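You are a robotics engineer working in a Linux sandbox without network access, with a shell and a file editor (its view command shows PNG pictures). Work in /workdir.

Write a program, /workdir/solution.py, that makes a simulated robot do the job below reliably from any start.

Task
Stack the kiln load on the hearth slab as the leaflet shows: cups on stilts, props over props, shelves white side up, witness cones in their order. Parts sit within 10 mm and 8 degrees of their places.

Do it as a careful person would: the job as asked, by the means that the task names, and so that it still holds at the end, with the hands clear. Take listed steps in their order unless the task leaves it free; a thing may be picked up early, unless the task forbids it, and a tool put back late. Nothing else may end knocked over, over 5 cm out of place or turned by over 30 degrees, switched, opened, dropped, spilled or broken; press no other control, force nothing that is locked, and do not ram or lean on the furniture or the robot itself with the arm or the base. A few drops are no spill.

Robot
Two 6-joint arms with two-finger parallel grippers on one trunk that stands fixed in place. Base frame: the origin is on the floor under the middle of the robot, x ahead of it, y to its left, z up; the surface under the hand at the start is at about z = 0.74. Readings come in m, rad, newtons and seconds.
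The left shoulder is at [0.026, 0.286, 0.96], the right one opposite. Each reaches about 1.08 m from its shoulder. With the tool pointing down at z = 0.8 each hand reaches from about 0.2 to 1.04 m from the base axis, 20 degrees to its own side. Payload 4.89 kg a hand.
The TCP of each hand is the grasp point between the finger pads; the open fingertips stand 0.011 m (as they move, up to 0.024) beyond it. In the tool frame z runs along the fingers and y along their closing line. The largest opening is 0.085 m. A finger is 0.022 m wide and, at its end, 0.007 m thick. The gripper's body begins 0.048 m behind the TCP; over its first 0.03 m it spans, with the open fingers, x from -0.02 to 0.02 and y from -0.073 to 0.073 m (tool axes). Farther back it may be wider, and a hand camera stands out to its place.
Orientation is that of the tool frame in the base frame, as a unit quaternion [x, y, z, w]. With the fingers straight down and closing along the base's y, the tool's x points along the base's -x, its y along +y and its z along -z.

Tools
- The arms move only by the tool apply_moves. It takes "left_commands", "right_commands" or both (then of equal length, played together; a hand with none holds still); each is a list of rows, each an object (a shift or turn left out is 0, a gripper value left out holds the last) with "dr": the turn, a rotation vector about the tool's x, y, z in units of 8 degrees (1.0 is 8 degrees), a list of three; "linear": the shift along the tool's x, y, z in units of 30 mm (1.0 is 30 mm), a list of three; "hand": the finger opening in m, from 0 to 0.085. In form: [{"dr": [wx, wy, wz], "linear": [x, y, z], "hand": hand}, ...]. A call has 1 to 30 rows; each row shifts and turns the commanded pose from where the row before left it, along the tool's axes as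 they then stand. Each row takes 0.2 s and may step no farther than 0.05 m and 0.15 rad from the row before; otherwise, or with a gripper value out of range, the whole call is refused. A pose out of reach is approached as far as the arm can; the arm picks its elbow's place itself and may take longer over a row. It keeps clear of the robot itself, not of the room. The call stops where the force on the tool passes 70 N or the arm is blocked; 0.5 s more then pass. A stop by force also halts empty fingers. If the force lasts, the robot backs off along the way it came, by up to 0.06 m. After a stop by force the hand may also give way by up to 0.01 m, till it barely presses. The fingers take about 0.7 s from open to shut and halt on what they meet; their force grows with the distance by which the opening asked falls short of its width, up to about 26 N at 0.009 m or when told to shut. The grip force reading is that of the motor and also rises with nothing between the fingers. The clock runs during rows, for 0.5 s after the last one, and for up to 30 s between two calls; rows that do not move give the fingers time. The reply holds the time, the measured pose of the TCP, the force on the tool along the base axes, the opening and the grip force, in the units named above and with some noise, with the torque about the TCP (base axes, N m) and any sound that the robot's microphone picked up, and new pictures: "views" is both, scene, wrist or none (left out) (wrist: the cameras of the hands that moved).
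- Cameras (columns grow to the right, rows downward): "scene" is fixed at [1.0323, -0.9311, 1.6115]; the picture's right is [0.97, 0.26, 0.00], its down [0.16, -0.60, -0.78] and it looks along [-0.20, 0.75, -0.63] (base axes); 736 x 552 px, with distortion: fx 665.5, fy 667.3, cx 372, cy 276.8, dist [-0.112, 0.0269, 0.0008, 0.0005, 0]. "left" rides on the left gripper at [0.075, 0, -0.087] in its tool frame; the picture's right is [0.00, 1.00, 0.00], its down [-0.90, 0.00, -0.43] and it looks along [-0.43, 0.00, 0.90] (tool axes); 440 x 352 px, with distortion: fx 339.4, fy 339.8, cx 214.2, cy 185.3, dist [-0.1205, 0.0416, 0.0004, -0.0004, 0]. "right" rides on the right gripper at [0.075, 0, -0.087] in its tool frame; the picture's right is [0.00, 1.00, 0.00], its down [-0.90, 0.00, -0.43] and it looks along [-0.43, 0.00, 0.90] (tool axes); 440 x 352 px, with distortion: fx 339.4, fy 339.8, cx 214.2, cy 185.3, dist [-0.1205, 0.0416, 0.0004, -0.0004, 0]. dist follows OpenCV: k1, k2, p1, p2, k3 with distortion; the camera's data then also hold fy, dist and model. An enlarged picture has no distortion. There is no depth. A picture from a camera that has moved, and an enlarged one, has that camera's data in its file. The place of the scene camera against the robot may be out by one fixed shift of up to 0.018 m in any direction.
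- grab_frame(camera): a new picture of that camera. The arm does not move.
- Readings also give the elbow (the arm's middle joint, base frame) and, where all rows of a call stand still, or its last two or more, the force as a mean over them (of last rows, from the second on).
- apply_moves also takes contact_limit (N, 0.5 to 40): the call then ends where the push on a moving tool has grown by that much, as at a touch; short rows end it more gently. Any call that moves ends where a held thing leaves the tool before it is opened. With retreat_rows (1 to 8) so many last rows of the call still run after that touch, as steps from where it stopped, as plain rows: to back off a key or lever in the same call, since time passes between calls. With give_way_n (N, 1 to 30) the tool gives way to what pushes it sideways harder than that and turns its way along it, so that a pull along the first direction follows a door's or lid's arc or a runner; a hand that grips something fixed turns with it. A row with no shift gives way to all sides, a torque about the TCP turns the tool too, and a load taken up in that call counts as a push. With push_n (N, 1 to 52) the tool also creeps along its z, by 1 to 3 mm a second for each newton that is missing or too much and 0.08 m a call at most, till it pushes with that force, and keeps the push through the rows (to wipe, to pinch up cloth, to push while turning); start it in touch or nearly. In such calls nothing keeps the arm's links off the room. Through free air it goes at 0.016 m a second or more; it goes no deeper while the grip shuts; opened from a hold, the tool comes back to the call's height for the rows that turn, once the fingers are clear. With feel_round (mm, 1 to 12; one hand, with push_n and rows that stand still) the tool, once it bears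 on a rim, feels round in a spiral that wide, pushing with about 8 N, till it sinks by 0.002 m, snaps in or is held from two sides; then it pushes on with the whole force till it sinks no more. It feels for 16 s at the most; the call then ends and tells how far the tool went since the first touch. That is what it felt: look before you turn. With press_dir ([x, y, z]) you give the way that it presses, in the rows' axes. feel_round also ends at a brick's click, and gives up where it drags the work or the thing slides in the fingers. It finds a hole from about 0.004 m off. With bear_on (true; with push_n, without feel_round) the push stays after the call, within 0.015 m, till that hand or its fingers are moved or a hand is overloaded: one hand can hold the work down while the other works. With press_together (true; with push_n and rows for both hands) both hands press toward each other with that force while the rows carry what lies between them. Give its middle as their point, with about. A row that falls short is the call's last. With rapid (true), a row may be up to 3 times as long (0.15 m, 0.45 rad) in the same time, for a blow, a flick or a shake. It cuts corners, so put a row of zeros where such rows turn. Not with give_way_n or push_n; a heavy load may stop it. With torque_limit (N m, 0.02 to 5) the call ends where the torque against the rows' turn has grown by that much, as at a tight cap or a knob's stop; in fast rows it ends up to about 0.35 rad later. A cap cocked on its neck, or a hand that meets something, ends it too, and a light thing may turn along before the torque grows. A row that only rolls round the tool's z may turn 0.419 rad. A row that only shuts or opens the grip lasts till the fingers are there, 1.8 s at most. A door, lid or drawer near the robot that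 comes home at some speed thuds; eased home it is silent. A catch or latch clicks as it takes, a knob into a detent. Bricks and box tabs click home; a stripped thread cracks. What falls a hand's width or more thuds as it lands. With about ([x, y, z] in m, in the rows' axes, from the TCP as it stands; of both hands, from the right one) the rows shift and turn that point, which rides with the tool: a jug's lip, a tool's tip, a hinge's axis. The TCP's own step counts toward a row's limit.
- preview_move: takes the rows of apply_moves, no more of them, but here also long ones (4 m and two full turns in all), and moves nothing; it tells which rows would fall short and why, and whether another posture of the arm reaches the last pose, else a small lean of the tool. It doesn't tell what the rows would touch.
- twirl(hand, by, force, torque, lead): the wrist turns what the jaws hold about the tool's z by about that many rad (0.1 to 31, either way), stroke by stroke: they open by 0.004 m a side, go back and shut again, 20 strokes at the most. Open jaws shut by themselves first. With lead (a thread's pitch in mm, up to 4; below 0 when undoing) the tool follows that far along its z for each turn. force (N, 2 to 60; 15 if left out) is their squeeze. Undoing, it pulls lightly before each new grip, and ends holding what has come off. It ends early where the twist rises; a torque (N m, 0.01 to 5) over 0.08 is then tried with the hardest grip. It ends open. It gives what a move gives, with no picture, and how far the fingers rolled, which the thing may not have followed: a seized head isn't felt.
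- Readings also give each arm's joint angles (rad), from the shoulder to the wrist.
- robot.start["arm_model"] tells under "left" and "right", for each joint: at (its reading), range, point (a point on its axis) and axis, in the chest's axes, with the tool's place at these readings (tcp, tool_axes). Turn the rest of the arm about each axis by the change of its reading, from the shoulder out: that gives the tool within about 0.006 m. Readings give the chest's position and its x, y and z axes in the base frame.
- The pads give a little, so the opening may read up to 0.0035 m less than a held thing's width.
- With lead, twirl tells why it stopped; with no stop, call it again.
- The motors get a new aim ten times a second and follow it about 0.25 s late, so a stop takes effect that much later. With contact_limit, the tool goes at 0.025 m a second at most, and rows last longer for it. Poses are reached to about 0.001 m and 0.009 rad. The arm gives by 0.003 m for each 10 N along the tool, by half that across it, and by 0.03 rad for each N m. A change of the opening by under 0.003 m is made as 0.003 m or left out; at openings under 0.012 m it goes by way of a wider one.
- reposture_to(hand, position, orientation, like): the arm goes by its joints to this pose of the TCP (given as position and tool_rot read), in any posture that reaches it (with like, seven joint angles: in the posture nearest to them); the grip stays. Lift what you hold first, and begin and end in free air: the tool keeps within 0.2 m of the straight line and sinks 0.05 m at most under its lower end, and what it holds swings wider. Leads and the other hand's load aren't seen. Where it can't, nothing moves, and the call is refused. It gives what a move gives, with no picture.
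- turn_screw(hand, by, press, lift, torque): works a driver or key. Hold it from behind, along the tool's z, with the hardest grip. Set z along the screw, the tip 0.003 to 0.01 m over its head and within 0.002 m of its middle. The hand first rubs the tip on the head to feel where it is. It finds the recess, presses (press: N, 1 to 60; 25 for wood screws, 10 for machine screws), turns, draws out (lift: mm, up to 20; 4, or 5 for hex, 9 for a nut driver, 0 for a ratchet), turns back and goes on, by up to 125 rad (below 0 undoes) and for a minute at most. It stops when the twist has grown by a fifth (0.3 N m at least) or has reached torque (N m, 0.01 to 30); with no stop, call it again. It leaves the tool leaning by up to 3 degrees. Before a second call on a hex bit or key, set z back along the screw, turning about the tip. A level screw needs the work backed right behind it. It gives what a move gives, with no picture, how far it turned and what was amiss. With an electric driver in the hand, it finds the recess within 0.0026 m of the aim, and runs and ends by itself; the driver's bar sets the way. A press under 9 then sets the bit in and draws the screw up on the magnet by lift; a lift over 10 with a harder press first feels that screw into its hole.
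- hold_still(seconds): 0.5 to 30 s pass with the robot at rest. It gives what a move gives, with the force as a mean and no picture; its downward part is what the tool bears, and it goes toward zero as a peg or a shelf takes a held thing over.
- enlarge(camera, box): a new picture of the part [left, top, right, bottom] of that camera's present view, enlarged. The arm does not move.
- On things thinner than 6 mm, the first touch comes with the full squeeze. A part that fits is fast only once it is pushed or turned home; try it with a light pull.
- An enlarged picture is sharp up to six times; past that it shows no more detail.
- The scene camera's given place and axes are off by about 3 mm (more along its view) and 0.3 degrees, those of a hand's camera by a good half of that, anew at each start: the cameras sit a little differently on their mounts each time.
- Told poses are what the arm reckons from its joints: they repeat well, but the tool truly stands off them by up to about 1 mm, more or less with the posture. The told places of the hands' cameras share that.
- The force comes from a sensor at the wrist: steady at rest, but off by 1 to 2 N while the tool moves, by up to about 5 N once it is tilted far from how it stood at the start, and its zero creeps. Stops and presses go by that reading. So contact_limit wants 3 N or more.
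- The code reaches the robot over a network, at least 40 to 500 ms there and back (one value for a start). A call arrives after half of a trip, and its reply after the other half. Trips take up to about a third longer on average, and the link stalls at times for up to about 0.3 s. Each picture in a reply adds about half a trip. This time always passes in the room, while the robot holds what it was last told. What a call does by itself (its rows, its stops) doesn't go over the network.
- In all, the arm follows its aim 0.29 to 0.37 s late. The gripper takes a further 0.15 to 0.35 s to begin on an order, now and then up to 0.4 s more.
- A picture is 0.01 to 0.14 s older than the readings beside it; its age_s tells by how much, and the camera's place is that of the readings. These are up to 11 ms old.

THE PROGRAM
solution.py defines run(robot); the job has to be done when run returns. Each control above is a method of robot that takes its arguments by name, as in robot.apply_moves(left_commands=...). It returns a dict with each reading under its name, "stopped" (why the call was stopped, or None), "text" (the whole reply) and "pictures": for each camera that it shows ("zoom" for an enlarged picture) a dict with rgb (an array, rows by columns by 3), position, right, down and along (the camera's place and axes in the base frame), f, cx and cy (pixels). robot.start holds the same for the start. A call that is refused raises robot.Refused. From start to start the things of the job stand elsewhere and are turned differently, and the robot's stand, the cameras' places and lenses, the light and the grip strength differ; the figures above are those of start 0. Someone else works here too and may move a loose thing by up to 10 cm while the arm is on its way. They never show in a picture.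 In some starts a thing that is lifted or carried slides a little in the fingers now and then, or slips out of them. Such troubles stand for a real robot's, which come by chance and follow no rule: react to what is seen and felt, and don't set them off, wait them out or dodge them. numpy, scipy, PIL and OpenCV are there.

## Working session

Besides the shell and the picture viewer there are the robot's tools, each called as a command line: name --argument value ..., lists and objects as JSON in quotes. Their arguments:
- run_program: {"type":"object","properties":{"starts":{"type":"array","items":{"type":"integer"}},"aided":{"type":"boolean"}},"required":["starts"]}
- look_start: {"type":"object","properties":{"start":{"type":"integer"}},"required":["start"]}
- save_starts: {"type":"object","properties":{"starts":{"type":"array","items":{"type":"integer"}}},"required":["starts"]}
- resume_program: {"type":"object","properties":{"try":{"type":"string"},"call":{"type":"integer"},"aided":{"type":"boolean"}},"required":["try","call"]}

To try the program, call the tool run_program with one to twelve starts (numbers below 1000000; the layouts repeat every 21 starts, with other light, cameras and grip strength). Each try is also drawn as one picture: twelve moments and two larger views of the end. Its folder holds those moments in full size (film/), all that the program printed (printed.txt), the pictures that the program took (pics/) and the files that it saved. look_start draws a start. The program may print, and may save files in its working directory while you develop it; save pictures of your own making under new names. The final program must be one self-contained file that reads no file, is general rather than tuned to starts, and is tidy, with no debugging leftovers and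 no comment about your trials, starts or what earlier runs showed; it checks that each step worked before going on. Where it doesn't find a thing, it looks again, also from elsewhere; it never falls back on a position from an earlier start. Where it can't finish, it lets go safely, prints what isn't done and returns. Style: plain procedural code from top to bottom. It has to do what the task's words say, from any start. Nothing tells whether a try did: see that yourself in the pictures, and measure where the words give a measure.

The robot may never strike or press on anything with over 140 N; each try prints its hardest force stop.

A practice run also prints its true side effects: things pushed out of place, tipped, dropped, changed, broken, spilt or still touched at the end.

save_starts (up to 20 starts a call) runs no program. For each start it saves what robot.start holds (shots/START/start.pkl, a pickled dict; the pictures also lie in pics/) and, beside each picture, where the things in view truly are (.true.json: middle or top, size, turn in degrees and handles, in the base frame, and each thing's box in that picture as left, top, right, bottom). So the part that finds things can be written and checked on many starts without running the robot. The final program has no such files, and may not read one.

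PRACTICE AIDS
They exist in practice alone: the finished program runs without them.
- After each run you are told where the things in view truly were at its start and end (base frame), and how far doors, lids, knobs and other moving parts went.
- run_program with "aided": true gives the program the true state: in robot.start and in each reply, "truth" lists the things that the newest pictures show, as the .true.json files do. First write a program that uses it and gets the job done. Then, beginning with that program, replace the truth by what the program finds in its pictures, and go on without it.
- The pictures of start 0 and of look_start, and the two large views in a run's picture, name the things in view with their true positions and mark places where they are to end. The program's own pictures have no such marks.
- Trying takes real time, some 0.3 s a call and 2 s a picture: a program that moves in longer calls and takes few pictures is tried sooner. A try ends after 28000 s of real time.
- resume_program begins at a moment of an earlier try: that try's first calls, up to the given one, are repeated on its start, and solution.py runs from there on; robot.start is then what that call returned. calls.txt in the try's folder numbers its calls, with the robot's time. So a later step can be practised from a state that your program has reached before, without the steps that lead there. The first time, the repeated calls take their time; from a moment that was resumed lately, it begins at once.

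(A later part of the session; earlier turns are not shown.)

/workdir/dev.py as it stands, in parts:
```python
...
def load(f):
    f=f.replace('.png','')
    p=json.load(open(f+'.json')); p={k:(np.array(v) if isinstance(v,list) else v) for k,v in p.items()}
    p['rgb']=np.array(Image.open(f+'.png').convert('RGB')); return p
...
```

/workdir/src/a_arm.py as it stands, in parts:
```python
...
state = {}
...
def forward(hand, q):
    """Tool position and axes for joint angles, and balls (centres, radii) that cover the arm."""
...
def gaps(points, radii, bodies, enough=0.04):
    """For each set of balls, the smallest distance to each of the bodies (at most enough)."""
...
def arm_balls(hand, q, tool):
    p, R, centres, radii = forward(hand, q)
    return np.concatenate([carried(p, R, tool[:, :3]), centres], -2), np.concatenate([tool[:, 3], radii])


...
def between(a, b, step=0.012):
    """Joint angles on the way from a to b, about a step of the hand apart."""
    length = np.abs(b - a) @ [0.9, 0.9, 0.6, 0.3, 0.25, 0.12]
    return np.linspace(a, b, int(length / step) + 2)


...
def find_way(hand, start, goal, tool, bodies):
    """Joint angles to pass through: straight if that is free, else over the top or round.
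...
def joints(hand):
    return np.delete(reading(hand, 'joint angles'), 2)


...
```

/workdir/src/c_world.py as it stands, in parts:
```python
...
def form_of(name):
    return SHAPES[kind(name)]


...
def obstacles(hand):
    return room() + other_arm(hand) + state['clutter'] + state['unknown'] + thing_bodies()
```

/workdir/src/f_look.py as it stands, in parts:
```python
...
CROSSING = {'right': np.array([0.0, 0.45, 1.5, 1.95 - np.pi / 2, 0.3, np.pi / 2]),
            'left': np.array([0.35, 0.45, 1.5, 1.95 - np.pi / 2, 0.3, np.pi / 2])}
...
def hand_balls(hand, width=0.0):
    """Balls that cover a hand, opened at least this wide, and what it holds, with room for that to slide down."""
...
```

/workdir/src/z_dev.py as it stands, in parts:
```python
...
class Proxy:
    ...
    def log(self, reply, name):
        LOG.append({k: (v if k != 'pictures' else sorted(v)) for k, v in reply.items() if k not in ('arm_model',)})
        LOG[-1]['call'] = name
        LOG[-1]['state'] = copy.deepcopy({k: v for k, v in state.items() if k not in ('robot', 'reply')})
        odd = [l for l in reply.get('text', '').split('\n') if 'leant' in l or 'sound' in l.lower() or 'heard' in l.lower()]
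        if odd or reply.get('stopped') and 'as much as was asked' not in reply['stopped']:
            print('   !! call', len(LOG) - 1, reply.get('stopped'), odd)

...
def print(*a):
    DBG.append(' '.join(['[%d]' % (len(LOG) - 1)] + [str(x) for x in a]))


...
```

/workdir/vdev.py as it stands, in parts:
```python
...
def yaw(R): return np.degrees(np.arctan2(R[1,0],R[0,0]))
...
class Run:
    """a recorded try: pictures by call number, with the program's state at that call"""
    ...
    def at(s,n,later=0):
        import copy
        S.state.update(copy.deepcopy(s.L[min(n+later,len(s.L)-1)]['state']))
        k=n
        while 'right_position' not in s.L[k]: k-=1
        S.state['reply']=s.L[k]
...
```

```bash
cd /workdir; grep -h -A6 "shelf right\|shelf left" runs/0[45]*/dbg.txt | grep "held" | grep True | cut -c1-110 | head -60; python3 - <<'E'
from vdev import *
np.set_printoptions(precision=3,suppress=True,linewidth=200)
r=Run('056_start283'); r.at(239); 
S.state['held']=r.L[240]['state']['held']; S.state['places']=r.L[240]['state']['places']
hand='right'
q=S.CROSSING[hand]*[1,1,1,1,np.sign(S.joints(hand)[4]),np.sign(S.joints(hand)[5])]
B=S.obstacles(hand); tool=S.hand_balls(hand)
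way=S.find_way(hand,S.joints(hand),q,tool,B)
print(len(way)); print(r.L[240]['text'][:600])
for a,b in zip(way[:-1],way[1:]):
    Q=S.between(a,b,0.03)
    g=S.gaps(*S.arm_balls(hand,Q,tool),B,0.1)
    for k in range(len(Q)):
        p,R=S.forward(hand,Q[k])[:2]
        j=g[k].argmin(); print(p,R[:,2],R[:,0],'%.3f'%g[k,j],B[j].get('name',j))
    print()
E
```

```text
[239]   held 0.87 True [-4.4 -0.4  6.5] [-0.5  0.3 -0.4] open 9.1
[116]   held 0.89 True [ 2.8 -0.9  1.5] [-0.2  0.4 -0.9] open 8.8
[239]   held 0.90 True [ 2.8 -1.1  2.8] [-0.1  0.4 -1.1] open 9.2
[132]   held 0.87 True [-3.3  0.3  4.1] [ 0.  -0.8 -0.7] open 8.8
[150]   held 0.76 True [1.5 0.2 2.8] [ 0.1 -0.3 -0.6] open 8.8
[153]   held 0.87 True [ 1.  -0.6  3.8] [-0.2  1.  -0.7] open 9.1
[274]   held 0.86 True [-1.2  0.3  2.8] [ 0.9 -0.7 -0.7] open 9.1
[132]   held 0.87 True [1.6 0.8 3.6] [-0.1 -0.6 -0.6] open 9.1
[132]   held 0.87 True [-6.3  0.3  5.9] [-0.3 -0.8 -0.7] open 8.8
[147]   held 0.85 True [-4.1  0.2  1.1] [ 0.3 -0.9 -0.6] open 9.2
[246]   held 0.87 True [ 2.7 -1.   0.8] [-0.7  1.1 -0.6] open 9.2
[133]   held 0.87 True [ 3.6 -0.7  1.5] [ 0.5  1.1 -0.6] open 9.2
[252]   held 0.95 True [ 0.9 -0.5 -3.1] [ 0.   0.5 -0.6] open 9.1
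[301]   held 0.82 True [-2.6 -0.5 -1.8] [ 0.  -0.6 -1.3] open 9.2
[126]   held 0.88 True [-3.3 -1.4  1.8] [ 1.2 -1.8 -0.7] open 9.2
[146]   held 0.84 True [ 2.8 -0.1  2.3] [-0.1  0.8 -0.6] open 9.1
[289]   held 0.44 True [ 4.9 -2.   2.1] [ 4.3  3.7 -2.1] open 9.1
[184]   held 0.88 True [-4.4 -0.4  2.2] [ 0.6 -0.6 -0.6] open 9.3
[314]   held 0.85 True [-1.5  1.   4.7] [-0.7 -1.1  0.4] open 9.3
[128]   held 0.75 True [ 3.   0.6 -8.3] [-0.6 -0.4 -1.2] open 9.2
[255]   held 0.82 True [-2.   0.7  2.2] [-0.4 -0.7 -1.1] open 9.2
[177]   held 0.80 True [0.  0.7 6.6] [-1.   2.4 -0.3] open 9.2
[143]   held 0.90 True [2.7 0.4 4.6] [-0.3  0.2 -1.2] open 9.2
[303]   held 0.88 True [4.  0.9 2.9] [-0.7  1.3 -1.2] open 9.2
[318]   held 0.90 True [2.9 0.2 2.1] [-0.3  0.9 -0.5] open 9.2
[277]   held 0.88 True [-1.   0.6  3.2] [-0.9 -0.2 -0.8] open 9.2
[157]   held 0.87 True [-1.5  0.   3.4] [ 0.2  0.1 -0.8] open 9.2
[308]   held 0.87 True [-2.  -0.7  2.2] [-0.1  0.7 -0.8] open 9.2
[115]   held 0.89 True [-8.3  0.5  9.1] [-0.5  0.4 -1.3] open 9.2
[260]   held 0.86 True [ 0.7 -0.5  3.5] [-0.2 -0.3 -0.2] open 8.9
[160]   held 0.87 True [-3.1  0.6  5.8] [ 0.1 -2.5 -0.7] open 9.4
[118]   held 0.88 True [ 2.  -0.6  6.7] [-0.3  0.7 -0.7] open 8.8
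[247]   held 0.89 True [3.5 0.5 3. ] [-0.3  1.5 -1.1] open 9.1
[117]   held 0.86 True [-3.  -0.7  0.5] [ 1.2 -0.9 -0.7] open 9.2
[117]   held 0.84 True [-1.9  0.1  6.3] [ 0.5 -2.8 -0.8] open 9.2
[249]   held 0.58 True [-3.  -0.3 17.2] [-0.2  2.4 -1.4] open 9.5
[245]   held 0.82 True [-0.7  0.2  4.5] [-0.5 -1.6 -0.1] open 9.2
[128]   held 0.88 True [-1.  -0.1  3.4] [-0.1 -0.4 -0.7] open 9.3
[120]   held 0.82 True [-2.8 -0.2  7.4] [-0.4  0.9 -0.6] open 9.2
[267]   held 0.90 True [-3.8 -0.3  0.3] [-0.1 -7.  -0.2] open 9.2
[142]   held 0.89 True [0.4 0.3 3.5] [-0.8  0.4 -0.6] open 9.2
[9]   held 0.91 True [ 2.3 -0.  -2.7] [ 0.   1.6 -0. ] open 8.8
[135]   held 0.86 True [-3.3  0.   0.2] [ 0. -1. -0.] open 9.2
[116]   held 0.85 True [-4.2 -0.   1.3] [0.  0.2 0. ] open 9.2
[276]   held 0.90 True [-3.8 -0.   0.7] [0. 0. 0.] open 8.8
[116]   held 0.81 True [-0.7 -0.   3.2] [ 0.  -1.1 -0. ] open 9.1
[243]   held 0.85 True [ 1.1 -0.   3.1] [ 0. -0. -0.] open 8.8
[118]   held 0.91 True [2.8 0.  1.1] [ 0.   0.6 -0. ] open 8.8
[246]   held 0.92 True [ 2.2 -0.   2.4] [ 0.   0.8 -0. ] open 9.1
[125]   held 0.88 True [-2.   0.   4.5] [ 0.  -0.1 -0. ] open 9.2
[265]   held 0.89 True [-8.6  0.   9.8] [ -0.  -10.6   0. ] open 8.8
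[135]   held 0.88 True [-3.2  0.   1.2] [ 0.  -0.6 -0. ] open 8.8
[266]   held 0.94 True [-0.5 -0.   3.8] [ 0.  -0.8 -0. ] open 9.1
[118]   held 0.84 True [ 0.6 -0.   3.4] [ 0.  -0.9 -0. ] open 9.1
[118]   held 0.83 True [-7.9 -0.   4.2] [-0.  -2.6  0. ] open 9.2
[246]   held 0.82 True [-4.8  0.   9.4] [-0.  -5.1  0. ] open 8.8
[277]   held 0.92 True [-2.8 -0.   3.6] [ 0.  -0.8 -0. ] open 9.3
[131]   held 0.89 True [-2.4  0.   4.1] [ 0.  -0.9 -0. ] open 9.2
[258]   held 0.91 True [0.1 0.  8.1] [ 0.   1.7 -0. ] open 9.2
[243]   held 0.89 True [-3.3  0.   1.4] [ 0.  -0.7 -0. ] open 8.7
3
t: 809.6
left_position: [0.1322, 0.257, 1.1606]
left_tool_rot: [0.0, 1.0, 0.001, -0.002]
left_force: [-0.6, 0.0, 0.4]
left_ft_torque: [-0.02, -0.11, -0.01]
left_opening: 0.0851
left_grip_force: 0.1
left_joint angles: [0.304, -0.894, 0.0, 1.997, 1.1, 1.571, 0.305]
left_elbow: [-0.2578, 0.5121, 1.2261]
right_position: [0.5304, -0.0671, 1.0538]
right_tool_rot: [-0.246, 0.735, 0.62, -0.123]
right_force: [3.8, 1.6, -9.0]
right_ft_torque: [0.29, 0.29, 0.62]
right_opening: 0.0089
right_grip_force: 44.1
right_joint angles: [0.023, 0.459, 0.0, 1.496, 0.792, 0.534, -1.34]
right_elbow: [0.248, -0.409, 1.
[ 0.945 -0.118  0.955] [ 0.295  0.18  -0.938] [-0.757 -0.556 -0.344] 0.021 rack
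[ 0.942 -0.119  0.957] [ 0.295  0.18  -0.938] [-0.757 -0.556 -0.344] 0.023 rack
[ 0.939 -0.121  0.958] [ 0.295  0.18  -0.938] [-0.757 -0.556 -0.344] 0.025 rack
[ 0.936 -0.123  0.96 ] [ 0.295  0.18  -0.938] [-0.757 -0.556 -0.344] 0.026 rack
[ 0.932 -0.124  0.961] [ 0.295  0.18  -0.938] [-0.757 -0.556 -0.344] 0.028 rack
[ 0.929 -0.126  0.963] [ 0.295  0.18  -0.938] [-0.757 -0.556 -0.344] 0.029 rack
[ 0.925 -0.128  0.964] [ 0.295  0.18  -0.938] [-0.757 -0.556 -0.344] 0.031 rack
[ 0.921 -0.129  0.966] [ 0.295  0.18  -0.938] [-0.757 -0.556 -0.344] 0.032 rack
[ 0.917 -0.131  0.967] [ 0.295  0.18  -0.938] [-0.757 -0.556 -0.344] 0.034 rack
[ 0.913 -0.132  0.969] [ 0.295  0.18  -0.938] [-0.757 -0.556 -0.344] 0.035 rack
[ 0.909 -0.134  0.97 ] [ 0.295  0.18  -0.938] [-0.757 -0.556 -0.344] 0.036 rack
[ 0.905 -0.136  0.971] [ 0.295  0.18  -0.938] [-0.757 -0.556 -0.344] 0.038 rack
[ 0.901 -0.137  0.972] [ 0.295  0.18  -0.938] [-0.757 -0.556 -0.344] 0.039 rack
[ 0.897 -0.139  0.973] [ 0.295  0.18  -0.938] [-0.757 -0.556 -0.344] 0.040 rack
[ 0.892 -0.141  0.975] [ 0.295  0.18  -0.938] [-0.757 -0.556 -0.344] 0.041 rack
[ 0.888 -0.142  0.976] [ 0.295  0.18  -0.938] [-0.757 -0.556 -0.344] 0.042 rack
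[ 0.883 -0.144  0.977] [ 0.295  0.18  -0.938] [-0.757 -0.556 -0.344] 0.043 rack
[ 0.879 -0.146  0.978] [ 0.295  0.18  -0.938] [-0.757 -0.556 -0.344] 0.044 rack
[ 0.874 -0.147  0.978] [ 0.295  0.18  -0.938] [-0.757 -0.556 -0.344] 0.045 rack
[ 0.869 -0.149  0.979] [ 0.295  0.18  -0.938] [-0.757 -0.556 -0.344] 0.046 rack
[ 0.864 -0.151  0.98 ] [ 0.295  0.18  -0.938] [-0.757 -0.556 -0.344] 0.047 rack
[ 0.859 -0.152  0.981] [ 0.295  0.18  -0.938] [-0.757 -0.556 -0.344] 0.048 rack
[ 0.854 -0.154  0.981] [ 0.295  0.18  -0.938] [-0.757 -0.556 -0.344] 0.048 rack
[ 0.849 -0.155  0.982] [ 0.295  0.18  -0.938] [-0.757 -0.556 -0.344] 0.049 rack
[ 0.844 -0.157  0.983] [ 0.295  0.18  -0.938] [-0.757 -0.556 -0.344] 0.049 rack
[ 0.839 -0.159  0.983] [ 0.295  0.18  -0.938] [-0.757 -0.556 -0.344] 0.050 rack
[ 0.833 -0.16   0.984] [ 0.295  0.18  -0.938] [-0.757 -0.556 -0.344] 0.050 rack
[ 0.828 -0.162  0.984] [ 0.295  0.18  -0.938] [-0.757 -0.556 -0.344] 0.051 rack
[ 0.822 -0.163  0.984] [ 0.295  0.18  -0.938] [-0.757 -0.556 -0.344] 0.051 rack
[ 0.817 -0.165  0.985] [ 0.295  0.18  -0.938] [-0.757 -0.556 -0.344] 0.051 rack
[ 0.811 -0.167  0.985] [ 0.295  0.18  -0.938] [-0.757 -0.556 -0.344] 0.052 rack
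[ 0.805 -0.168  0.985] [ 0.295  0.18  -0.938] [-0.757 -0.556 -0.344] 0.053 rack
[ 0.799 -0.17   0.985] [ 0.295  0.18  -0.938] [-0.757 -0.556 -0.344] 0.055 rack
[ 0.793 -0.171  0.985] [ 0.295  0.18  -0.938] [-0.757 -0.556 -0.344] 0.057 rack
[ 0.787 -0.173  0.985] [ 0.295  0.18  -0.938] [-0.757 -0.556 -0.344] 0.059 rack
[ 0.781 -0.174  0.985] [ 0.295  0.18  -0.938] [-0.757 -0.556 -0.344] 0.062 rack
[ 0.775 -0.176  0.985] [ 0.295  0.18  -0.938] [-0.757 -0.556 -0.344] 0.065 rack

[ 0.775 -0.176  0.985] [ 0.295  0.18  -0.938] [-0.757 -0.556 -0.344] 0.065 rack
[ 0.764 -0.172  0.978] [ 0.244  0.204 -0.948] [-0.754 -0.575 -0.318] 0.052 first shelf
[ 0.753 -0.168  0.972] [ 0.193  0.227 -0.954] [-0.75  -0.593 -0.293] 0.036 first shelf
[ 0.742 -0.164  0.967] [ 0.143  0.251 -0.957] [-0.745 -0.61  -0.271] 0.027 first shelf
[ 0.731 -0.16   0.963] [ 0.092  0.274 -0.957] [-0.739 -0.626 -0.251] 0.029 first shelf
[ 0.719 -0.156  0.959] [ 0.042  0.298 -0.954] [-0.732 -0.64  -0.233] 0.038 first shelf
[ 0.708 -0.152  0.956] [-0.007  0.322 -0.947] [-0.725 -0.653 -0.217] 0.045 third short prop
[ 0.696 -0.148  0.954] [-0.055  0.346 -0.937] [-0.719 -0.665 -0.203] 0.051 third short prop
[ 0.685 -0.144  0.953] [-0.102  0.37  -0.924] [-0.712 -0.675 -0.192] 0.061 third short prop
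[ 0.673 -0.14   0.952] [-0.147  0.393 -0.907] [-0.706 -0.684 -0.182] 0.063 0
[ 0.662 -0.136  0.952] [-0.191  0.417 -0.888] [-0.701 -0.691 -0.174] 0.066 0
[ 0.651 -0.132  0.953] [-0.233  0.441 -0.867] [-0.697 -0.697 -0.168] 0.070 0
[ 0.64  -0.128  0.955] [-0.272  0.465 -0.842] [-0.693 -0.702 -0.163] 0.076 0
[ 0.63  -0.124  0.957] [-0.31   0.489 -0.816] [-0.691 -0.705 -0.16 ] 0.082 0
[ 0.619 -0.12   0.96 ] [-0.344  0.513 -0.786] [-0.69  -0.706 -0.158] 0.089 0
[ 0.61  -0.116  0.963] [-0.377  0.536 -0.755] [-0.691 -0.706 -0.157] 0.098 0
[ 0.6   -0.113  0.967] [-0.406  0.56  -0.722] [-0.693 -0.704 -0.156] 0.100 0
[ 0.592 -0.109  0.972] [-0.432  0.583 -0.688] [-0.696 -0.701 -0.156] 0.100 0
[ 0.583 -0.105  0.977] [-0.456  0.606 -0.652] [-0.701 -0.696 -0.157] 0.100 0
[ 0.576 -0.102  0.982] [-0.476  0.629 -0.615] [-0.707 -0.689 -0.157] 0.100 0
[ 0.569 -0.098  0.988] [-0.493  0.651 -0.577] [-0.715 -0.681 -0.157] 0.100 0
[ 0.562 -0.094  0.994] [-0.507  0.673 -0.538] [-0.724 -0.671 -0.158] 0.100 0
[ 0.556 -0.091  1.   ] [-0.518  0.695 -0.499] [-0.735 -0.66  -0.157] 0.100 0
[ 0.551 -0.088  1.006] [-0.525  0.716 -0.459] [-0.746 -0.647 -0.156] 0.100 0
[ 0.546 -0.084  1.013] [-0.53   0.737 -0.42 ] [-0.759 -0.633 -0.154] 0.100 0
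[ 0.542 -0.081  1.02 ] [-0.53   0.757 -0.381] [-0.772 -0.617 -0.151] 0.100 0
[ 0.538 -0.078  1.027] [-0.528  0.777 -0.342] [-0.787 -0.6   -0.147] 0.100 0
[ 0.535 -0.076  1.034] [-0.523  0.796 -0.304] [-0.802 -0.581 -0.142] 0.100 0
[ 0.533 -0.073  1.041] [-0.514  0.815 -0.268] [-0.817 -0.56  -0.136] 0.100 0
[ 0.531 -0.07   1.047] [-0.503  0.832 -0.232] [-0.833 -0.539 -0.128] 0.100 0
[ 0.53  -0.068  1.054] [-0.489  0.85  -0.198] [-0.848 -0.516 -0.119] 0.100 0
[ 0.529 -0.066  1.06 ] [-0.472  0.866 -0.166] [-0.864 -0.492 -0.109] 0.100 0
[ 0.529 -0.063  1.067] [-0.453  0.881 -0.135] [-0.879 -0.467 -0.097] 0.100 0
[ 0.53  -0.062  1.073] [-0.431  0.896 -0.107] [-0.894 -0.44  -0.084] 0.100 0
[ 0.53  -0.06   1.078] [-0.408  0.91  -0.08 ] [-0.908 -0.413 -0.07 ] 0.100 0
[ 0.532 -0.058  1.084] [-0.382  0.922 -0.056] [-0.921 -0.385 -0.054] 0.100 0
[ 0.533 -0.057  1.089] [-0.355  0.934 -0.035] [-0.934 -0.356 -0.037] 0.100 0
[ 0.535 -0.056  1.093] [-0.326  0.945 -0.016] [-0.945 -0.326 -0.019] 0.100 0
[ 0.537 -0.055  1.098] [-0.296  0.955  0.   ] [-0.955 -0.296  0.   ] 0.100 0
```

```bash
cd /workdir; cat > tmp/shs.py <<'E'
import sys,glob,pickle,numpy as np
from scipy.spatial.transform import Rotation
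np.set_printoptions(precision=1,suppress=True,linewidth=200)
tot=0
for d in sorted(glob.glob('/workdir/runs/0*_start*')):
    try: L=pickle.load(open(d+'/log.pkl','rb'))
    except Exception: continue
    rel={}
    for n,r in enumerate(L):
        if 'right_position' not in r or 'state' not in r: continue
        T=r.get('truth') or []
        held={h:v[0] for h,v in r['state'].get('held',{}).items()}
        for h in ('left','right'):
            if 'shelf' not in held.get(h,''): rel.pop(h,None); continue
            p=np.array(r[h+'_position']); R=Rotation.from_quat(r[h+'_tool_rot']).as_matrix()
            C=[t for t in T if 'shelf' in t['name'] and abs((t['centre']-p)@R[:,1])<0.012 and np.linalg.norm(t['centre']-p)<0.13]
            if C:
                t=min(C,key=lambda t:np.linalg.norm(t['centre']-p)); x=(t['centre']-p)@R*1000
                if h not in rel: tot+=1
                if h in rel and np.linalg.norm(x-rel[h][0])>6: print(d[-12:],n,held[h],'from',rel[h][0],'by',x-rel[h][0],'in base before',rel[h][1]@(x-rel[h][0]),'after',R@(x-rel[h][0]),t['foot_top_z'],t['tilt'])
                rel[h]=(x,R)
print(tot)
E
python3 -c "exec(open('tmp/shs.py').read())"
```

```text
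039_start121 273 second shelf from [39.3  1.5 57.8] by [ 0.5 -2.7  7. ] in base before [ 4.9 -0.2 -5.7] after [-2.5  6.6 -2.7] [1.116, 1.129] 1
042_start126 235 second shelf from [-41.2   0.5  59.9] by [-5.3  0.3  4. ] in base before [-0.8 -1.3 -6.5] after [-6.2  2.3 -0.3] [1.121, 1.132] 0
042_start145 128 first shelf from [-30.1   0.4  70.9] by [-4.9  0.3  4.6] in base before [-1.2 -1.7 -6.4] after [-6.1  2.9 -0.4] [1.12, 1.132] 1
043_start149 287 second shelf from [-62.9   0.8  47.8] by [ 6.1 -0.7  4.4] in base before [4.5 6.  0.8] after [7.1 2.4 0.7] [1.09, 1.103] 1
044_start165 112 first shelf from [-56.8  -0.2  67.2] by [-5.5  2.1  2.4] in base before [ 0.9 -2.6 -5.7] after [-5.9  0.7 -2.2] [1.09, 1.104] 1
044_start174 158 first shelf from [61.2 -0.2 51.5] by [-3.  -1.   7.7] in base before [ 0.5  8.2 -1.1] after [ 5.1  6.5 -1.1] [1.09, 1.103] 1
048_start190 245 second shelf from [41.3 -0.2 58.3] by [ 6.1  0.2 -1. ] in base before [-5.5 -2.7  0.2] after [-6.1  0.8  0.2] [1.092, 1.102] 0
049_start246 245 second shelf from [-57.4  -0.6  81.2] by [3.5 8.8 2.5] in base before [ 8.9 -4.   0.3] after [ 2.6  3.4 -8.8] [1.104, 1.133] 6
049_start246 251 second shelf from [-52.4  10.8  83.9] by [-0.4 -7.8  1.2] in base before [1.2 0.4 7.8] after [1.1 0.4 7.8] [0.891, 0.908] 2
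049_start253 116 first shelf from [-29.    0.1  71.1] by [-2.6  0.6  7.4] in base before [ 1.5  0.7 -7.7] after [-4.7  6.3 -0.6] [1.122, 1.134] 1
049_start254 266 second shelf from [39.4 -0.3 74.3] by [-5.2 -0.6  7.3] in base before [ 7.2  5.4 -0.6] after [ 6.9 -5.8 -0.6] [0.934, 0.946] 1
050_start246 4 second shelf from [-52.1  11.3  84.6] by [-0.1 -8.7  1.1] in base before [1.  0.3 8.7] after [1.  0.3 8.7] [0.893, 0.908] 2
053_start266 263 second shelf from [43.4 -1.5 61.6] by [-12.5   2.9   5.4] in base before [13.5  1.4  2.8] after [  3.7   8.8 -10.1] [0.943, 1.086] 141
054_start270 117 first shelf from [-63.6   0.8  59.8] by [-6.   0.2 -2.1] in base before [-6.4 -0.3 -0.2] after [-2.5  5.8 -0.2] [0.864, 0.877] 1
054_start270 243 second shelf from [38.5  0.5 59.6] by [-4.6 -0.7  3.8] in base before [-0.2  1.3 -5.9] after [-5.6  2.3  0.7] [1.092, 1.104] 1
056_start266 145 first shelf from [-40.2   0.5  62.9] by [4.7 1.2 4.6] in base before [ 3.1  5.8 -1.2] after [ 5.9  3.  -1.2] [1.089, 1.101] 1
056_start288 246 second shelf from [41.7  0.  58.9] by [-3.8 -0.8  5.2] in base before [ 5.1  3.8 -0.8] after [ 5.5 -3.3 -0.8] [0.926, 0.937] 1
212
```

```bash
cd /workdir; python3 - <<'E'
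from vdev import *
np.set_printoptions(precision=3,suppress=True,linewidth=200)
r=Run('056_start283'); last=None; lt=None
for n,x in enumerate(r.L[:240]):
    P=x['state'].get('places',{})
    s=''
    for k in ('rack','first shelf','second shelf'):
        if k in P:
            p,R=P[k]; s+=f' {k} {p+R[:,2]*S.form_of(k)["height"]/2} {yaw(R):.0f}'
    if s!=last: print(n,s); last=s
    t=[(t['name'],t['centre'],t['yaw']) for t in x.get('truth') or [] if ('shelf' in t['name'] and t['tilt']>45 or 'rack' in t['name'])]
    if t and t!=lt and (n<30 or n>100): print('      T',n,t); lt=t
E
grep -n "shelf" runs/056_start283/dbg.txt | head -30; cat src/d_find.py
```

```text
0 
      T 0 [('kiln shelf', [0.942, -0.061, 0.826], 135.0), ('kiln shelf', [0.97, -0.1, 0.826], 135.0)]
11  rack [ 0.936 -0.094  0.762] -54 first shelf [ 0.929 -0.068  0.823] 126 second shelf [ 0.944 -0.12   0.822] -55
23  rack [ 0.937 -0.095  0.762] -54 first shelf [ 0.931 -0.068  0.826] 126 second shelf [ 0.943 -0.122  0.826] -55
108  rack [ 0.937 -0.095  0.762] -54 first shelf [ 0.93  -0.068  0.827] 154 second shelf [ 0.943 -0.122  0.826] -55
      T 110 [('kiln shelf', [0.942, -0.061, 0.826], -55.0), ('kiln shelf', [0.97, -0.1, 0.826], -59.0)]
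111  rack [ 0.937 -0.095  0.762] -54 second shelf [ 0.943 -0.122  0.826] -55
      T 111 [('kiln shelf', [0.94, -0.061, 0.886], -48.0), ('kiln shelf', [0.97, -0.1, 0.826], -53.0)]
      T 112 [('kiln shelf', [0.97, -0.1, 0.826], -53.0)]
120  rack [ 0.937 -0.095  0.762] -54 first shelf [0.796 0.032 0.839] 40 second shelf [ 0.943 -0.122  0.826] -55
123  rack [ 0.937 -0.095  0.762] -54 first shelf [0.795 0.032 0.839] 41 second shelf [ 0.943 -0.122  0.826] -55
236  rack [ 0.937 -0.095  0.762] -54 first shelf [0.795 0.032 0.839] 41 second shelf [ 0.944 -0.122  0.826] -45
      T 238 [('kiln shelf', [0.971, -0.101, 0.826], 127.0)]
239  rack [ 0.937 -0.095  0.762] -54 first shelf [0.795 0.032 0.839] 41
      T 239 [('kiln shelf', [0.971, -0.102, 0.886], 113.0)]
57:[106]    check second shelf 0.52 0.72 [-2.3 -1.3  0.3]
59:[106] first shelf right 0.6 tilt 20  
141:[234]    check second shelf 0.41 0.78 [-0.3 -1.7  0.3]
143:[234] second shelf right 0.3 tilt 20  
150:[250] Trouble: the second shelf does not stand where it was set down
151:[257]    check first shelf 0.15 0.92 [ 2.3 -0.1  0.1]
159:[257]    shelf 0.28 [917.  -70.7 836.2]
160:[257]    shelf 0.32 [794.6  27.6 870.9]
163:[257]    looked 0 ['first shelf', 'second shelf', 'first short prop', 'second short prop', 'third short prop', 'yellow cone', 'pink cone']
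179:    find_shelf(name, pictures)
181:  File "solution.py", line 1009, in find_shelf
200:    find_shelf(name, pictures)
202:  File "solution.py", line 1009, in find_shelf
219:    find_shelf(name, pictures)
221:  File "solution.py", line 1009, in find_shelf
238:    find_shelf(name, pictures)
240:  File "solution.py", line 1009, in find_shelf
257:    find_shelf(name, pictures)
259:  File "solution.py", line 1009, in find_shelf
276:    find_shelf(name, pictures)
278:  File "solution.py", line 1009, in find_shelf
295:    find_shelf(name, pictures)
297:  File "solution.py", line 1009, in find_shelf
314:    find_shelf(name, pictures)
316:  File "solution.py", line 1009, in find_shelf
333:    find_shelf(name, pictures)
335:  File "solution.py", line 1009, in find_shelf
343:[286] Not done: first stilt, second stilt, blue cup, green cup, first tall prop, second tall prop, third tall prop, first shelf, holder, yellow cone, pink cone, purple cone, first short prop, second short prop, third short prop, second shelf, dish


# ---------------------------------------------------------------- finding the things

RESTING = np.array([0.01, 0.01, 0.0, 0.0, 0.0, 0.3])
ANYHOW = np.array([0.01, 0.01, 0.01, 0.3, 0.3, 0.3])
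SHELF_AT_REST = np.array([0.004, 0.004, 0.002, 0.02, 0.02, 0.04])
IN_RACK = np.array([0.005, 0.02, 0.001, 0.002, 0.02, 0.03])
# How much its colour has to stand out, and how much a partly hidden thing is doubted.
NEW, FALLEN, KNOWN = (0.7, 0.3), (0.5, 0.1), (0.25, 0.001)
SHELVES = ('first shelf', 'second shelf')
HOLLOWS = {'holder': ('cone',), 'rack': ('shelf',), 'cup': ('cone',), 'dish': ('cone', 'short prop')}


def upright(R):
    return R[2, 2] > 0.99


def fits_into(name, host):
    return kind(name) in HOLLOWS.get(kind(host), ())


def turned_over(name, p, R, axis=0, angle=np.pi):
    """A thing's pose, turned about one of its own axes through its middle."""
    half, turned = form_of(name)['height'] / 2, R @ about(axis, angle)
    return p + half * (R - turned)[:, 2], turned


def turned_by_pins(p, R, pictures):
    """A stilt's axes, turned so that its pins lie on the dark spots."""
    turns = R @ about(2, np.radians(np.arange(-60, 60, 2)))
    near = np.concatenate([PINS + offset for offset in ring(0.0008, 0, 4)])
    light = sum(sampled(picture['tones'], project(picture, carried(p, turns, near)))[..., 0].mean(1) * picture['f']
                for picture in pictures)
    return turns[light.argmin()]


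def settled(name, p, R, pictures, bodies, play, every_turn=False, wariness=NEW):
    """The fit of a resting thing near that pose: its place, its axes, how sure it is and how much of it shows."""
    form, colour = form_of(name), KINDS[name][1]
    turns = {'slab': (0, 90, 180, 270), 'holder': (0, 180), 'cone': (0, 20, 40, 60, -40, -20)}.get(kind(name), (0,))
    slack = RESTING * [1, 1, 1, 1, 1, form['folds'] > 0 and kind(name) != 'stilt' or not upright(R)]
    fits = [fit(form, colour, p, R @ about(2, np.radians(turn)), pictures, slack, bodies, play)
            for turn in (turns if every_turn else turns[:1])]
    p, R, quality, visible = max(fits, key=lambda found: found[2])
    if kind(name) == 'stilt':
        R = turned_by_pins(p, R, pictures)
    if colour:
        contrast, doubt = wariness
        apart = [body for body in bodies if not fits_into(body['name'], name)]
        quality *= np.clip(support(form, colour, p[None], R[None], pictures, apart, doubt=doubt)[0] / contrast, 0, 1)
    return p, R, quality, visible


def sightings(name, pictures, bodies, play=0.004, **how):
    """Places where a thing like this one shows, the surest first."""
    found = []
    for p, R in search(form_of(name), KINDS[name][1], pictures, bodies, **how):
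        p, R, quality, _ = settled(name, p, R, pictures, bodies, play, every_turn=True)
        found.append((quality, p, R))
    return sorted(found, key=lambda sighting: -sighting[0])


def white_side_out(p, R, pictures, bodies):
    """A shelf's pose, turned over if need be so that its z leaves the white face."""
    patch = np.array([[x, y, 0] for x in (-0.06, -0.03, 0, 0.03, 0.06) for y in (-0.06, -0.03, 0, 0.03, 0.06)])
    over = turned_over(SHELVES[0], p, R)
    vote = 0.0
    for picture in pictures:
        for sign, (origin, axes) in ((1, (p, R)), (-1, over)):
            points = carried(origin, axes, patch)
            pixels = project(picture, points)
            facing = np.maximum(unit(points - picture['eye']) @ axes[:, 2] - 0.08, 0)
            shown = sampled(picture['free'], pixels) * ~hidden(picture['eye'], points, bodies)
            vote += sign * np.sum(facing * shown * np.sign(sampled(shades(picture, 'white')[1], pixels) - 0.33))
    return (p, R) if vote >= 0 else over


def fit_shelves(places, pictures, play):
    """Fits the shelves that stand in the rack, and puts the rack under them. Gives the worse fit's quality."""
    R, qualities = places['rack'][1], []
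    for name in SHELVES:
        *places[name], quality, _ = fit(SHAPES['shelf'], None, *places[name], pictures, IN_RACK,
                                        thing_bodies([name], places), play, R)
        qualities.append(quality)
    middle = np.mean([body_of(name, *places[name])['centre'] for name in SHELVES], axis=0)
    places['rack'] = (np.r_[middle[:2], TABLE], R)
    return min(qualities)


def find_shelves(pictures):
    places = state['places']
    for p, R in search(SHAPES['rack'], 'tan', pictures, thing_bodies(), most=3):
        if R[:, 0] @ (places['slab'][0] - p) > 0:
            R = R @ about(2, np.pi)
        trial = dict(places, rack=(p, R))
        trial.update({name: (p + R @ (slot - [0.0045, 0, 0]), R @ ON_EDGE) for name, slot in zip(SHELVES, RACK_SLOTS)})
        fit_shelves(trial, pictures, 0.014)
        if fit_shelves(trial, pictures, 0.005) > 0.5:
            places['rack'] = trial['rack']
            for name in SHELVES:
                places[name] = white_side_out(*trial[name], pictures, thing_bodies([name], trial))
            return


def find_fixtures(pictures):
    """Looks in the pictures for the slab, the leaflet and the rack with the shelves, as far as they are not known."""
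    places = state['places']
    large = {'slab': {'most': 2, 'play': 0.006},
             'leaflet': {'most': 2, 'play': 0.015, 'lean': LEAFLET_LEAN, 'turns': (-1.4, -0.2)}}
    for _ in range(3):
        for name in [name for name in large if name not in places]:
            for score, p, R in sightings(name, pictures, thing_bodies(), **large[name])[:1]:
                if score > 0.4:
                    places[name] = settled(name, p, R, pictures, thing_bodies(), 0.005)[:2]
        if 'rack' not in places and 'slab' in places:
            find_shelves(pictures)


def refit_fixtures(pictures):
    places = state['places']
    places['leaflet'] = settled('leaflet', *places['leaflet'], pictures, thing_bodies(['leaflet']), 0.005)[:2]
    fit_shelves(places, pictures, 0.005)


def levels_near(z):
    """The heights at which things stand on the table or in the load, the nearest first."""
    return sorted({TABLE} | {TABLE + place[2] for place in LOAD.values()}, key=lambda level: abs(level - z))


def at_rest(name, p, R):
    """A measured pose, made level and put on the table or the load where it nearly is so."""
    form = form_of(name)
    if 'prop' in name and R[2, 2] < 0:
        p, R = turned_over(name, p, R)
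    if abs(R[2, 2]) > 0.99:
        level = about(2, heading(R[:, 0])) @ about(0, np.pi * (R[2, 2] < 0))
        p, R = p + form['height'] / 2 * (R - level)[:, 2], level
    lowest = carried(p, R, form['corners'])[:, 2].min()
    rise = levels_near(lowest)[0] - lowest
    return p + (abs(rise) < 0.004 or lowest < TABLE) * rise * UP, R


def tone_down_slab(picture):
    """Takes the slab out of a picture's map of the tall props' colour, which is only a little richer than its own."""
    outline, saturation = np.zeros_like(picture['free']), shades(picture, 'tan')[1]
    paint(outline, picture, carried(*state['places']['slab'], SHAPES['slab']['corners']), 1)
    if np.sum(outline * picture['free']) > 200:
        richer = np.clip((saturation - np.median(saturation[outline * picture['free'] > 0]) - 0.04) / 0.06, 0, 1)
        colour_map(picture, 'tan')[outline > 0] *= richer[outline > 0]


def fallen_sightings(name, pictures, bodies, most):
    """Places where a thing like this one shows, on any level and lying anyhow. Upright ones count for more."""
    form, colour = form_of(name), KINDS[name][1]
    turns = {'cone': [(axis, angle) for axis in (0, 2) for angle in (0, 0.35, 0.7, 1.05, -0.35, -0.7, np.pi)],
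             'holder': [(0, k * np.pi / 2) for k in range(4)]}
    turns = turns.get(kind(name), [(0, k * np.pi / 2) for k in range(4)] + [(1, np.pi / 2), (1, -np.pi / 2)])
    found = []
    for guess in search_anyhow(form, colour, pictures, bodies, most):
        fits = [fit(form, colour, *turned_over(name, *guess, *turn), pictures, ANYHOW, bodies, 0.004) for turn in turns]
        p, R = at_rest(name, *max(fits, key=lambda option: option[2])[:2])
        foot = body_of(name, p, R)['centre'] - form['height'] / 2 * UP
        standing = [(np.r_[foot[:2], level], about(2, heading(R[:, 0]))) for level in levels_near(foot[2])[:2]]
        for p, R in [(p, R)] + standing:
            p, R, quality, _ = settled(name, p, R, pictures, bodies, 0.003, upright(R), FALLEN)
            found.append((quality - 0.08 - 0.05 * (not upright(R)), p, R))
    return found


def has_room(name, p, R):
    """Whether a thing could be at that pose without being inside another. Some things have hollows for others."""
    middle = body_of(name, p, R)['centre']
    points = np.r_[middle + 0.6 * (carried(p, R, form_of(name)['rough']) - middle), [middle]]
    return all(distance(body, points).min() > 0 for body in thing_bodies([name])
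               if not fits_into(name, body['name']) and not fits_into(body['name'], name))


def find_parts(pictures, fallen=False, sure=0.5):
    """Looks in the pictures for each small part whose place is not known: upright on the table, or fallen anyhow."""
    lost, found = [name for name in unseen() if name in LOAD and name not in SHELVES], []
    for look, name in {KINDS[name]: name for name in lost}.items():
        most = 3 + 2 * list(KINDS.values()).count(look)
        found += [(score, p, R, look) for score, p, R in sightings(name, pictures, thing_bodies(), most=most)]
        if fallen:
            found += [(score, p, R, look) for score, p, R in fallen_sightings(name, pictures, thing_bodies(), most)]
    for name in set(lost) & set(state['lost']):
        p, R = at_rest(name, *state['lost'][name])
        p, R, score, visible = settled(name, p, R, pictures, thing_bodies(), 0.003, wariness=KNOWN)
        found += [(score - 0.1, p, R, KINDS[name])] * int(visible > 0.5)
    for score, p, R, look in sorted(found, key=lambda sighting: -sighting[0]):
        name = next((name for name in lost if KINDS[name] == look and name in unseen()), None)
        if name and score > sure and has_room(name, p, R):
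            state['places'][name] = (p, R)
            if state['lost']: print('   found', name, '%.2f' % score, 1000 * body_of(name, p, R)['centre'], 'tilt %.0f' % np.degrees(np.arccos(0.99999 * R[2, 2])))  #D


def find_shelf(name, pictures):
    """Looks for a shelf in the rack, on the load, and under the place where it was last."""
    p, R = state['lost'][name]
    guesses = [(p - drop * UP, R) for drop in np.arange(0, 0.1, 0.02)] + [goal_of(name, state['places'])]
    guesses += [joined(*state['places']['rack'], slot - [0.0045, 0, 0], ON_EDGE) for slot in RACK_SLOTS]
    fits = []
    for p, R in guesses:
        for play in (0.012, 0.004):
            p, R, quality, visible = fit(form_of(name), None, p, R, pictures, ANYHOW, thing_bodies(['rack']), play)
        fits.append((quality * (visible > 0.3) * has_room(name, p, R), p, R))
    quality, p, R = max(fits, key=lambda option: option[0])
    print('   shelf %.2f' % quality, 1000 * p)  #D
    if quality > 0.5:
        state['places'][name] = white_side_out(p, R, pictures, thing_bodies())


def fit_shelf(guesses, reach, pictures, slack, bodies, frame):
    """The fit of a level shelf near the first of these poses. Two edges make a fair fit even where the shelf has slid
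    along them, so unless it is good, it is tried from each pose, shifted by up to the reach and turned."""
    def tried(p, R):
        return fit(SHAPES['shelf'], None, p, R, pictures, slack, bodies, 0.005, frame)

    def found(option):
        return option[2] * option[3]

    there = tried(*guesses[0])
    if there[2] > 0.8 or there[3] < 0.6:
        return there
    shifts = [np.zeros(3), *(at for k in range(1, int(reach / 0.008) + 1) for at in ring(0.008 * k, 0, 6 * k))]
    starts = product(shifts, guesses, about(2, [0.0, -0.12, 0.12]))
    fits = sorted((tried(p + R @ shift, R @ swing) for shift, (p, R), swing in starts), key=found)
    beside = max((tried(*tried(*option[:2])[:2]) for option in fits[-8:]), key=found)
    return beside if beside[2] > 0.6 and found(beside) > found(there) + 0.04 else there


def measured(name, pictures, play=0.004):
    """The fit of a thing near its known place: its place, its axes, how sure it is and how much of it shows."""
    (p, R), bodies = state['places'][name], screens(name)
    if name in SHELVES and upright(R):
        return fit_shelf([(p, R)], 0.025, pictures, SHELF_AT_REST, bodies, np.eye(3))
    if name in SHELVES:
        return fit(form_of(name), None, p, R, pictures, SHELF_AT_REST, bodies, play)
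    there = settled(name, p, R, pictures, bodies, play, wariness=KNOWN)
    if there[2] > 0.65:
        return there
    beside = max((settled(name, p + offset, R, pictures, bodies, play, wariness=KNOWN) for offset in ring(0.007, 0, 6)),
                 key=lambda option: option[2])
    return beside if beside[2] > max(0.6, there[2] + 0.1) else there


def forget(name):
    state['lost'][name] = state['places'].pop(name)


def note_place(name, p, R):
    """Notes where a thing stands, and that what is seated in it has gone along."""
    places = state['places']
    for part in seated_in(name, places):
        places[part] = joined(p, R, *joined(*inverted(*places[name]), *places[part]))
    places[name] = (p, R)


def check_places(pictures):
    """Forgets each thing that should show well in the pictures and does not, and notes those that have shifted.
    A shelf in the rack is judged anew, since the shelf before it tints its white side."""
    for name in [name for name in ['slab', *LOAD] if name in state['places']]:
        p, R, quality, visible = measured(name, pictures)
        if visible > 0.4 and (quality < 0.55 or np.linalg.norm(p - state['places'][name][0]) > 0.003): print('   check', name, '%.2f %.2f' % (quality, visible), 1000 * (p - state['places'][name][0]))  #D
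        if visible > 0.7 and quality < 0.35:
            forget(name)
        elif visible > 0.7 and quality > 0.6 and np.linalg.norm(p - state['places'][name][0]) > 0.005:
            note_place(name, p, R)
        elif name in SHELVES and not upright(R):
            note_place(name, *white_side_out(*state['places'][name], pictures, screens(name)))


def map_table(pictures):
    """Finds the table's left end, and puts low boxes round whatever else lies on it."""
    step = 0.003
    grid = np.stack(np.meshgrid(np.arange(0.06, 1.07, step), np.arange(0.13, 0.9, step), [TABLE]), -1)[:, :, 0]
    points, bodies = grid @ BENCH.T, thing_bodies()
    views, bare = np.zeros(grid.shape[:2]), np.zeros(grid.shape[:2])
    for picture in pictures:
        pixels = project(picture, points)
        shown = (sampled(picture['free'], pixels) > 0) & ~hidden(picture['eye'], points + 0.004 * UP, bodies)
        views += shown
        bare += shown * sampled(colour_map(picture, 'grey'), pixels)
    share = bare.sum(0) / (views.sum(0) + 1e-9)
    k = np.argmax(share > 0.5)
    state['table end'] = grid[0, k, 0] - step * (share[k] - 0.5) / (share[k] - share[k - 1])
    taken = (views > 0) & (bare < 0.25 * views) & (grid[..., 0] > state['table end'] + 0.006)
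    for body in bodies:
        taken &= distance(body, points) > 0.008
    taken = cv2.morphologyEx(taken.astype(np.uint8), cv2.MORPH_OPEN, np.ones((3, 3), np.uint8))
    state['clutter'] = []
    for outline in cv2.findContours(taken, cv2.RETR_EXTERNAL, cv2.CHAIN_APPROX_SIMPLE)[0]:
        middle, size, angle = cv2.minAreaRect(outline)
        if size[0] * size[1] * step ** 2 > 0.00015:
            centre = BENCH @ np.r_[grid[0, 0, :2] + step * np.array(middle), TABLE + 0.009]
            half = np.r_[step * (np.array(size) + 1) / 2, 0.009]
            state['clutter'].append(solid(centre, BENCH @ about(2, np.radians(angle)), half, margin=0.02))


def calibrate(hand, pictures):
    """Finds how a hand's camera sits on its mount, from pictures of the slab that it took from all sides."""
    p, R = state['places']['slab']
    stiffness = 1 / np.array([0.01, 0.01, 0.05] + [0.002] * 3 + [0.003] * 3) ** 2
    for blur in 0.006 * NARROWING:
        H, g = np.diag(stiffness), -stiffness * np.r_[0, 0, 0, state['mount'][hand]]
        p[2] = TABLE
        for picture in pictures:
            points, push, found, weight = edge_errors(SHAPES['slab'], 'cream', p, R, picture,
                                                      thing_bodies(['slab']), blur)[:4]
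            tool = picture['tool'][1]
            J = np.c_[push[:, :2], np.cross(points - p, push)[:, 2],
                      -push @ tool, -np.cross(points - picture['eye'], push) @ tool]
            H, g = H + J.T @ (J * weight[:, None]), g + J.T @ (found * weight)
        step = np.linalg.solve(H, g)
        p, R = p + np.r_[step[:2], 0], about(2, step[2]) @ R
        state['mount'][hand] += step[3:]
        for picture in pictures:
            remount(picture)
    return p, R
```

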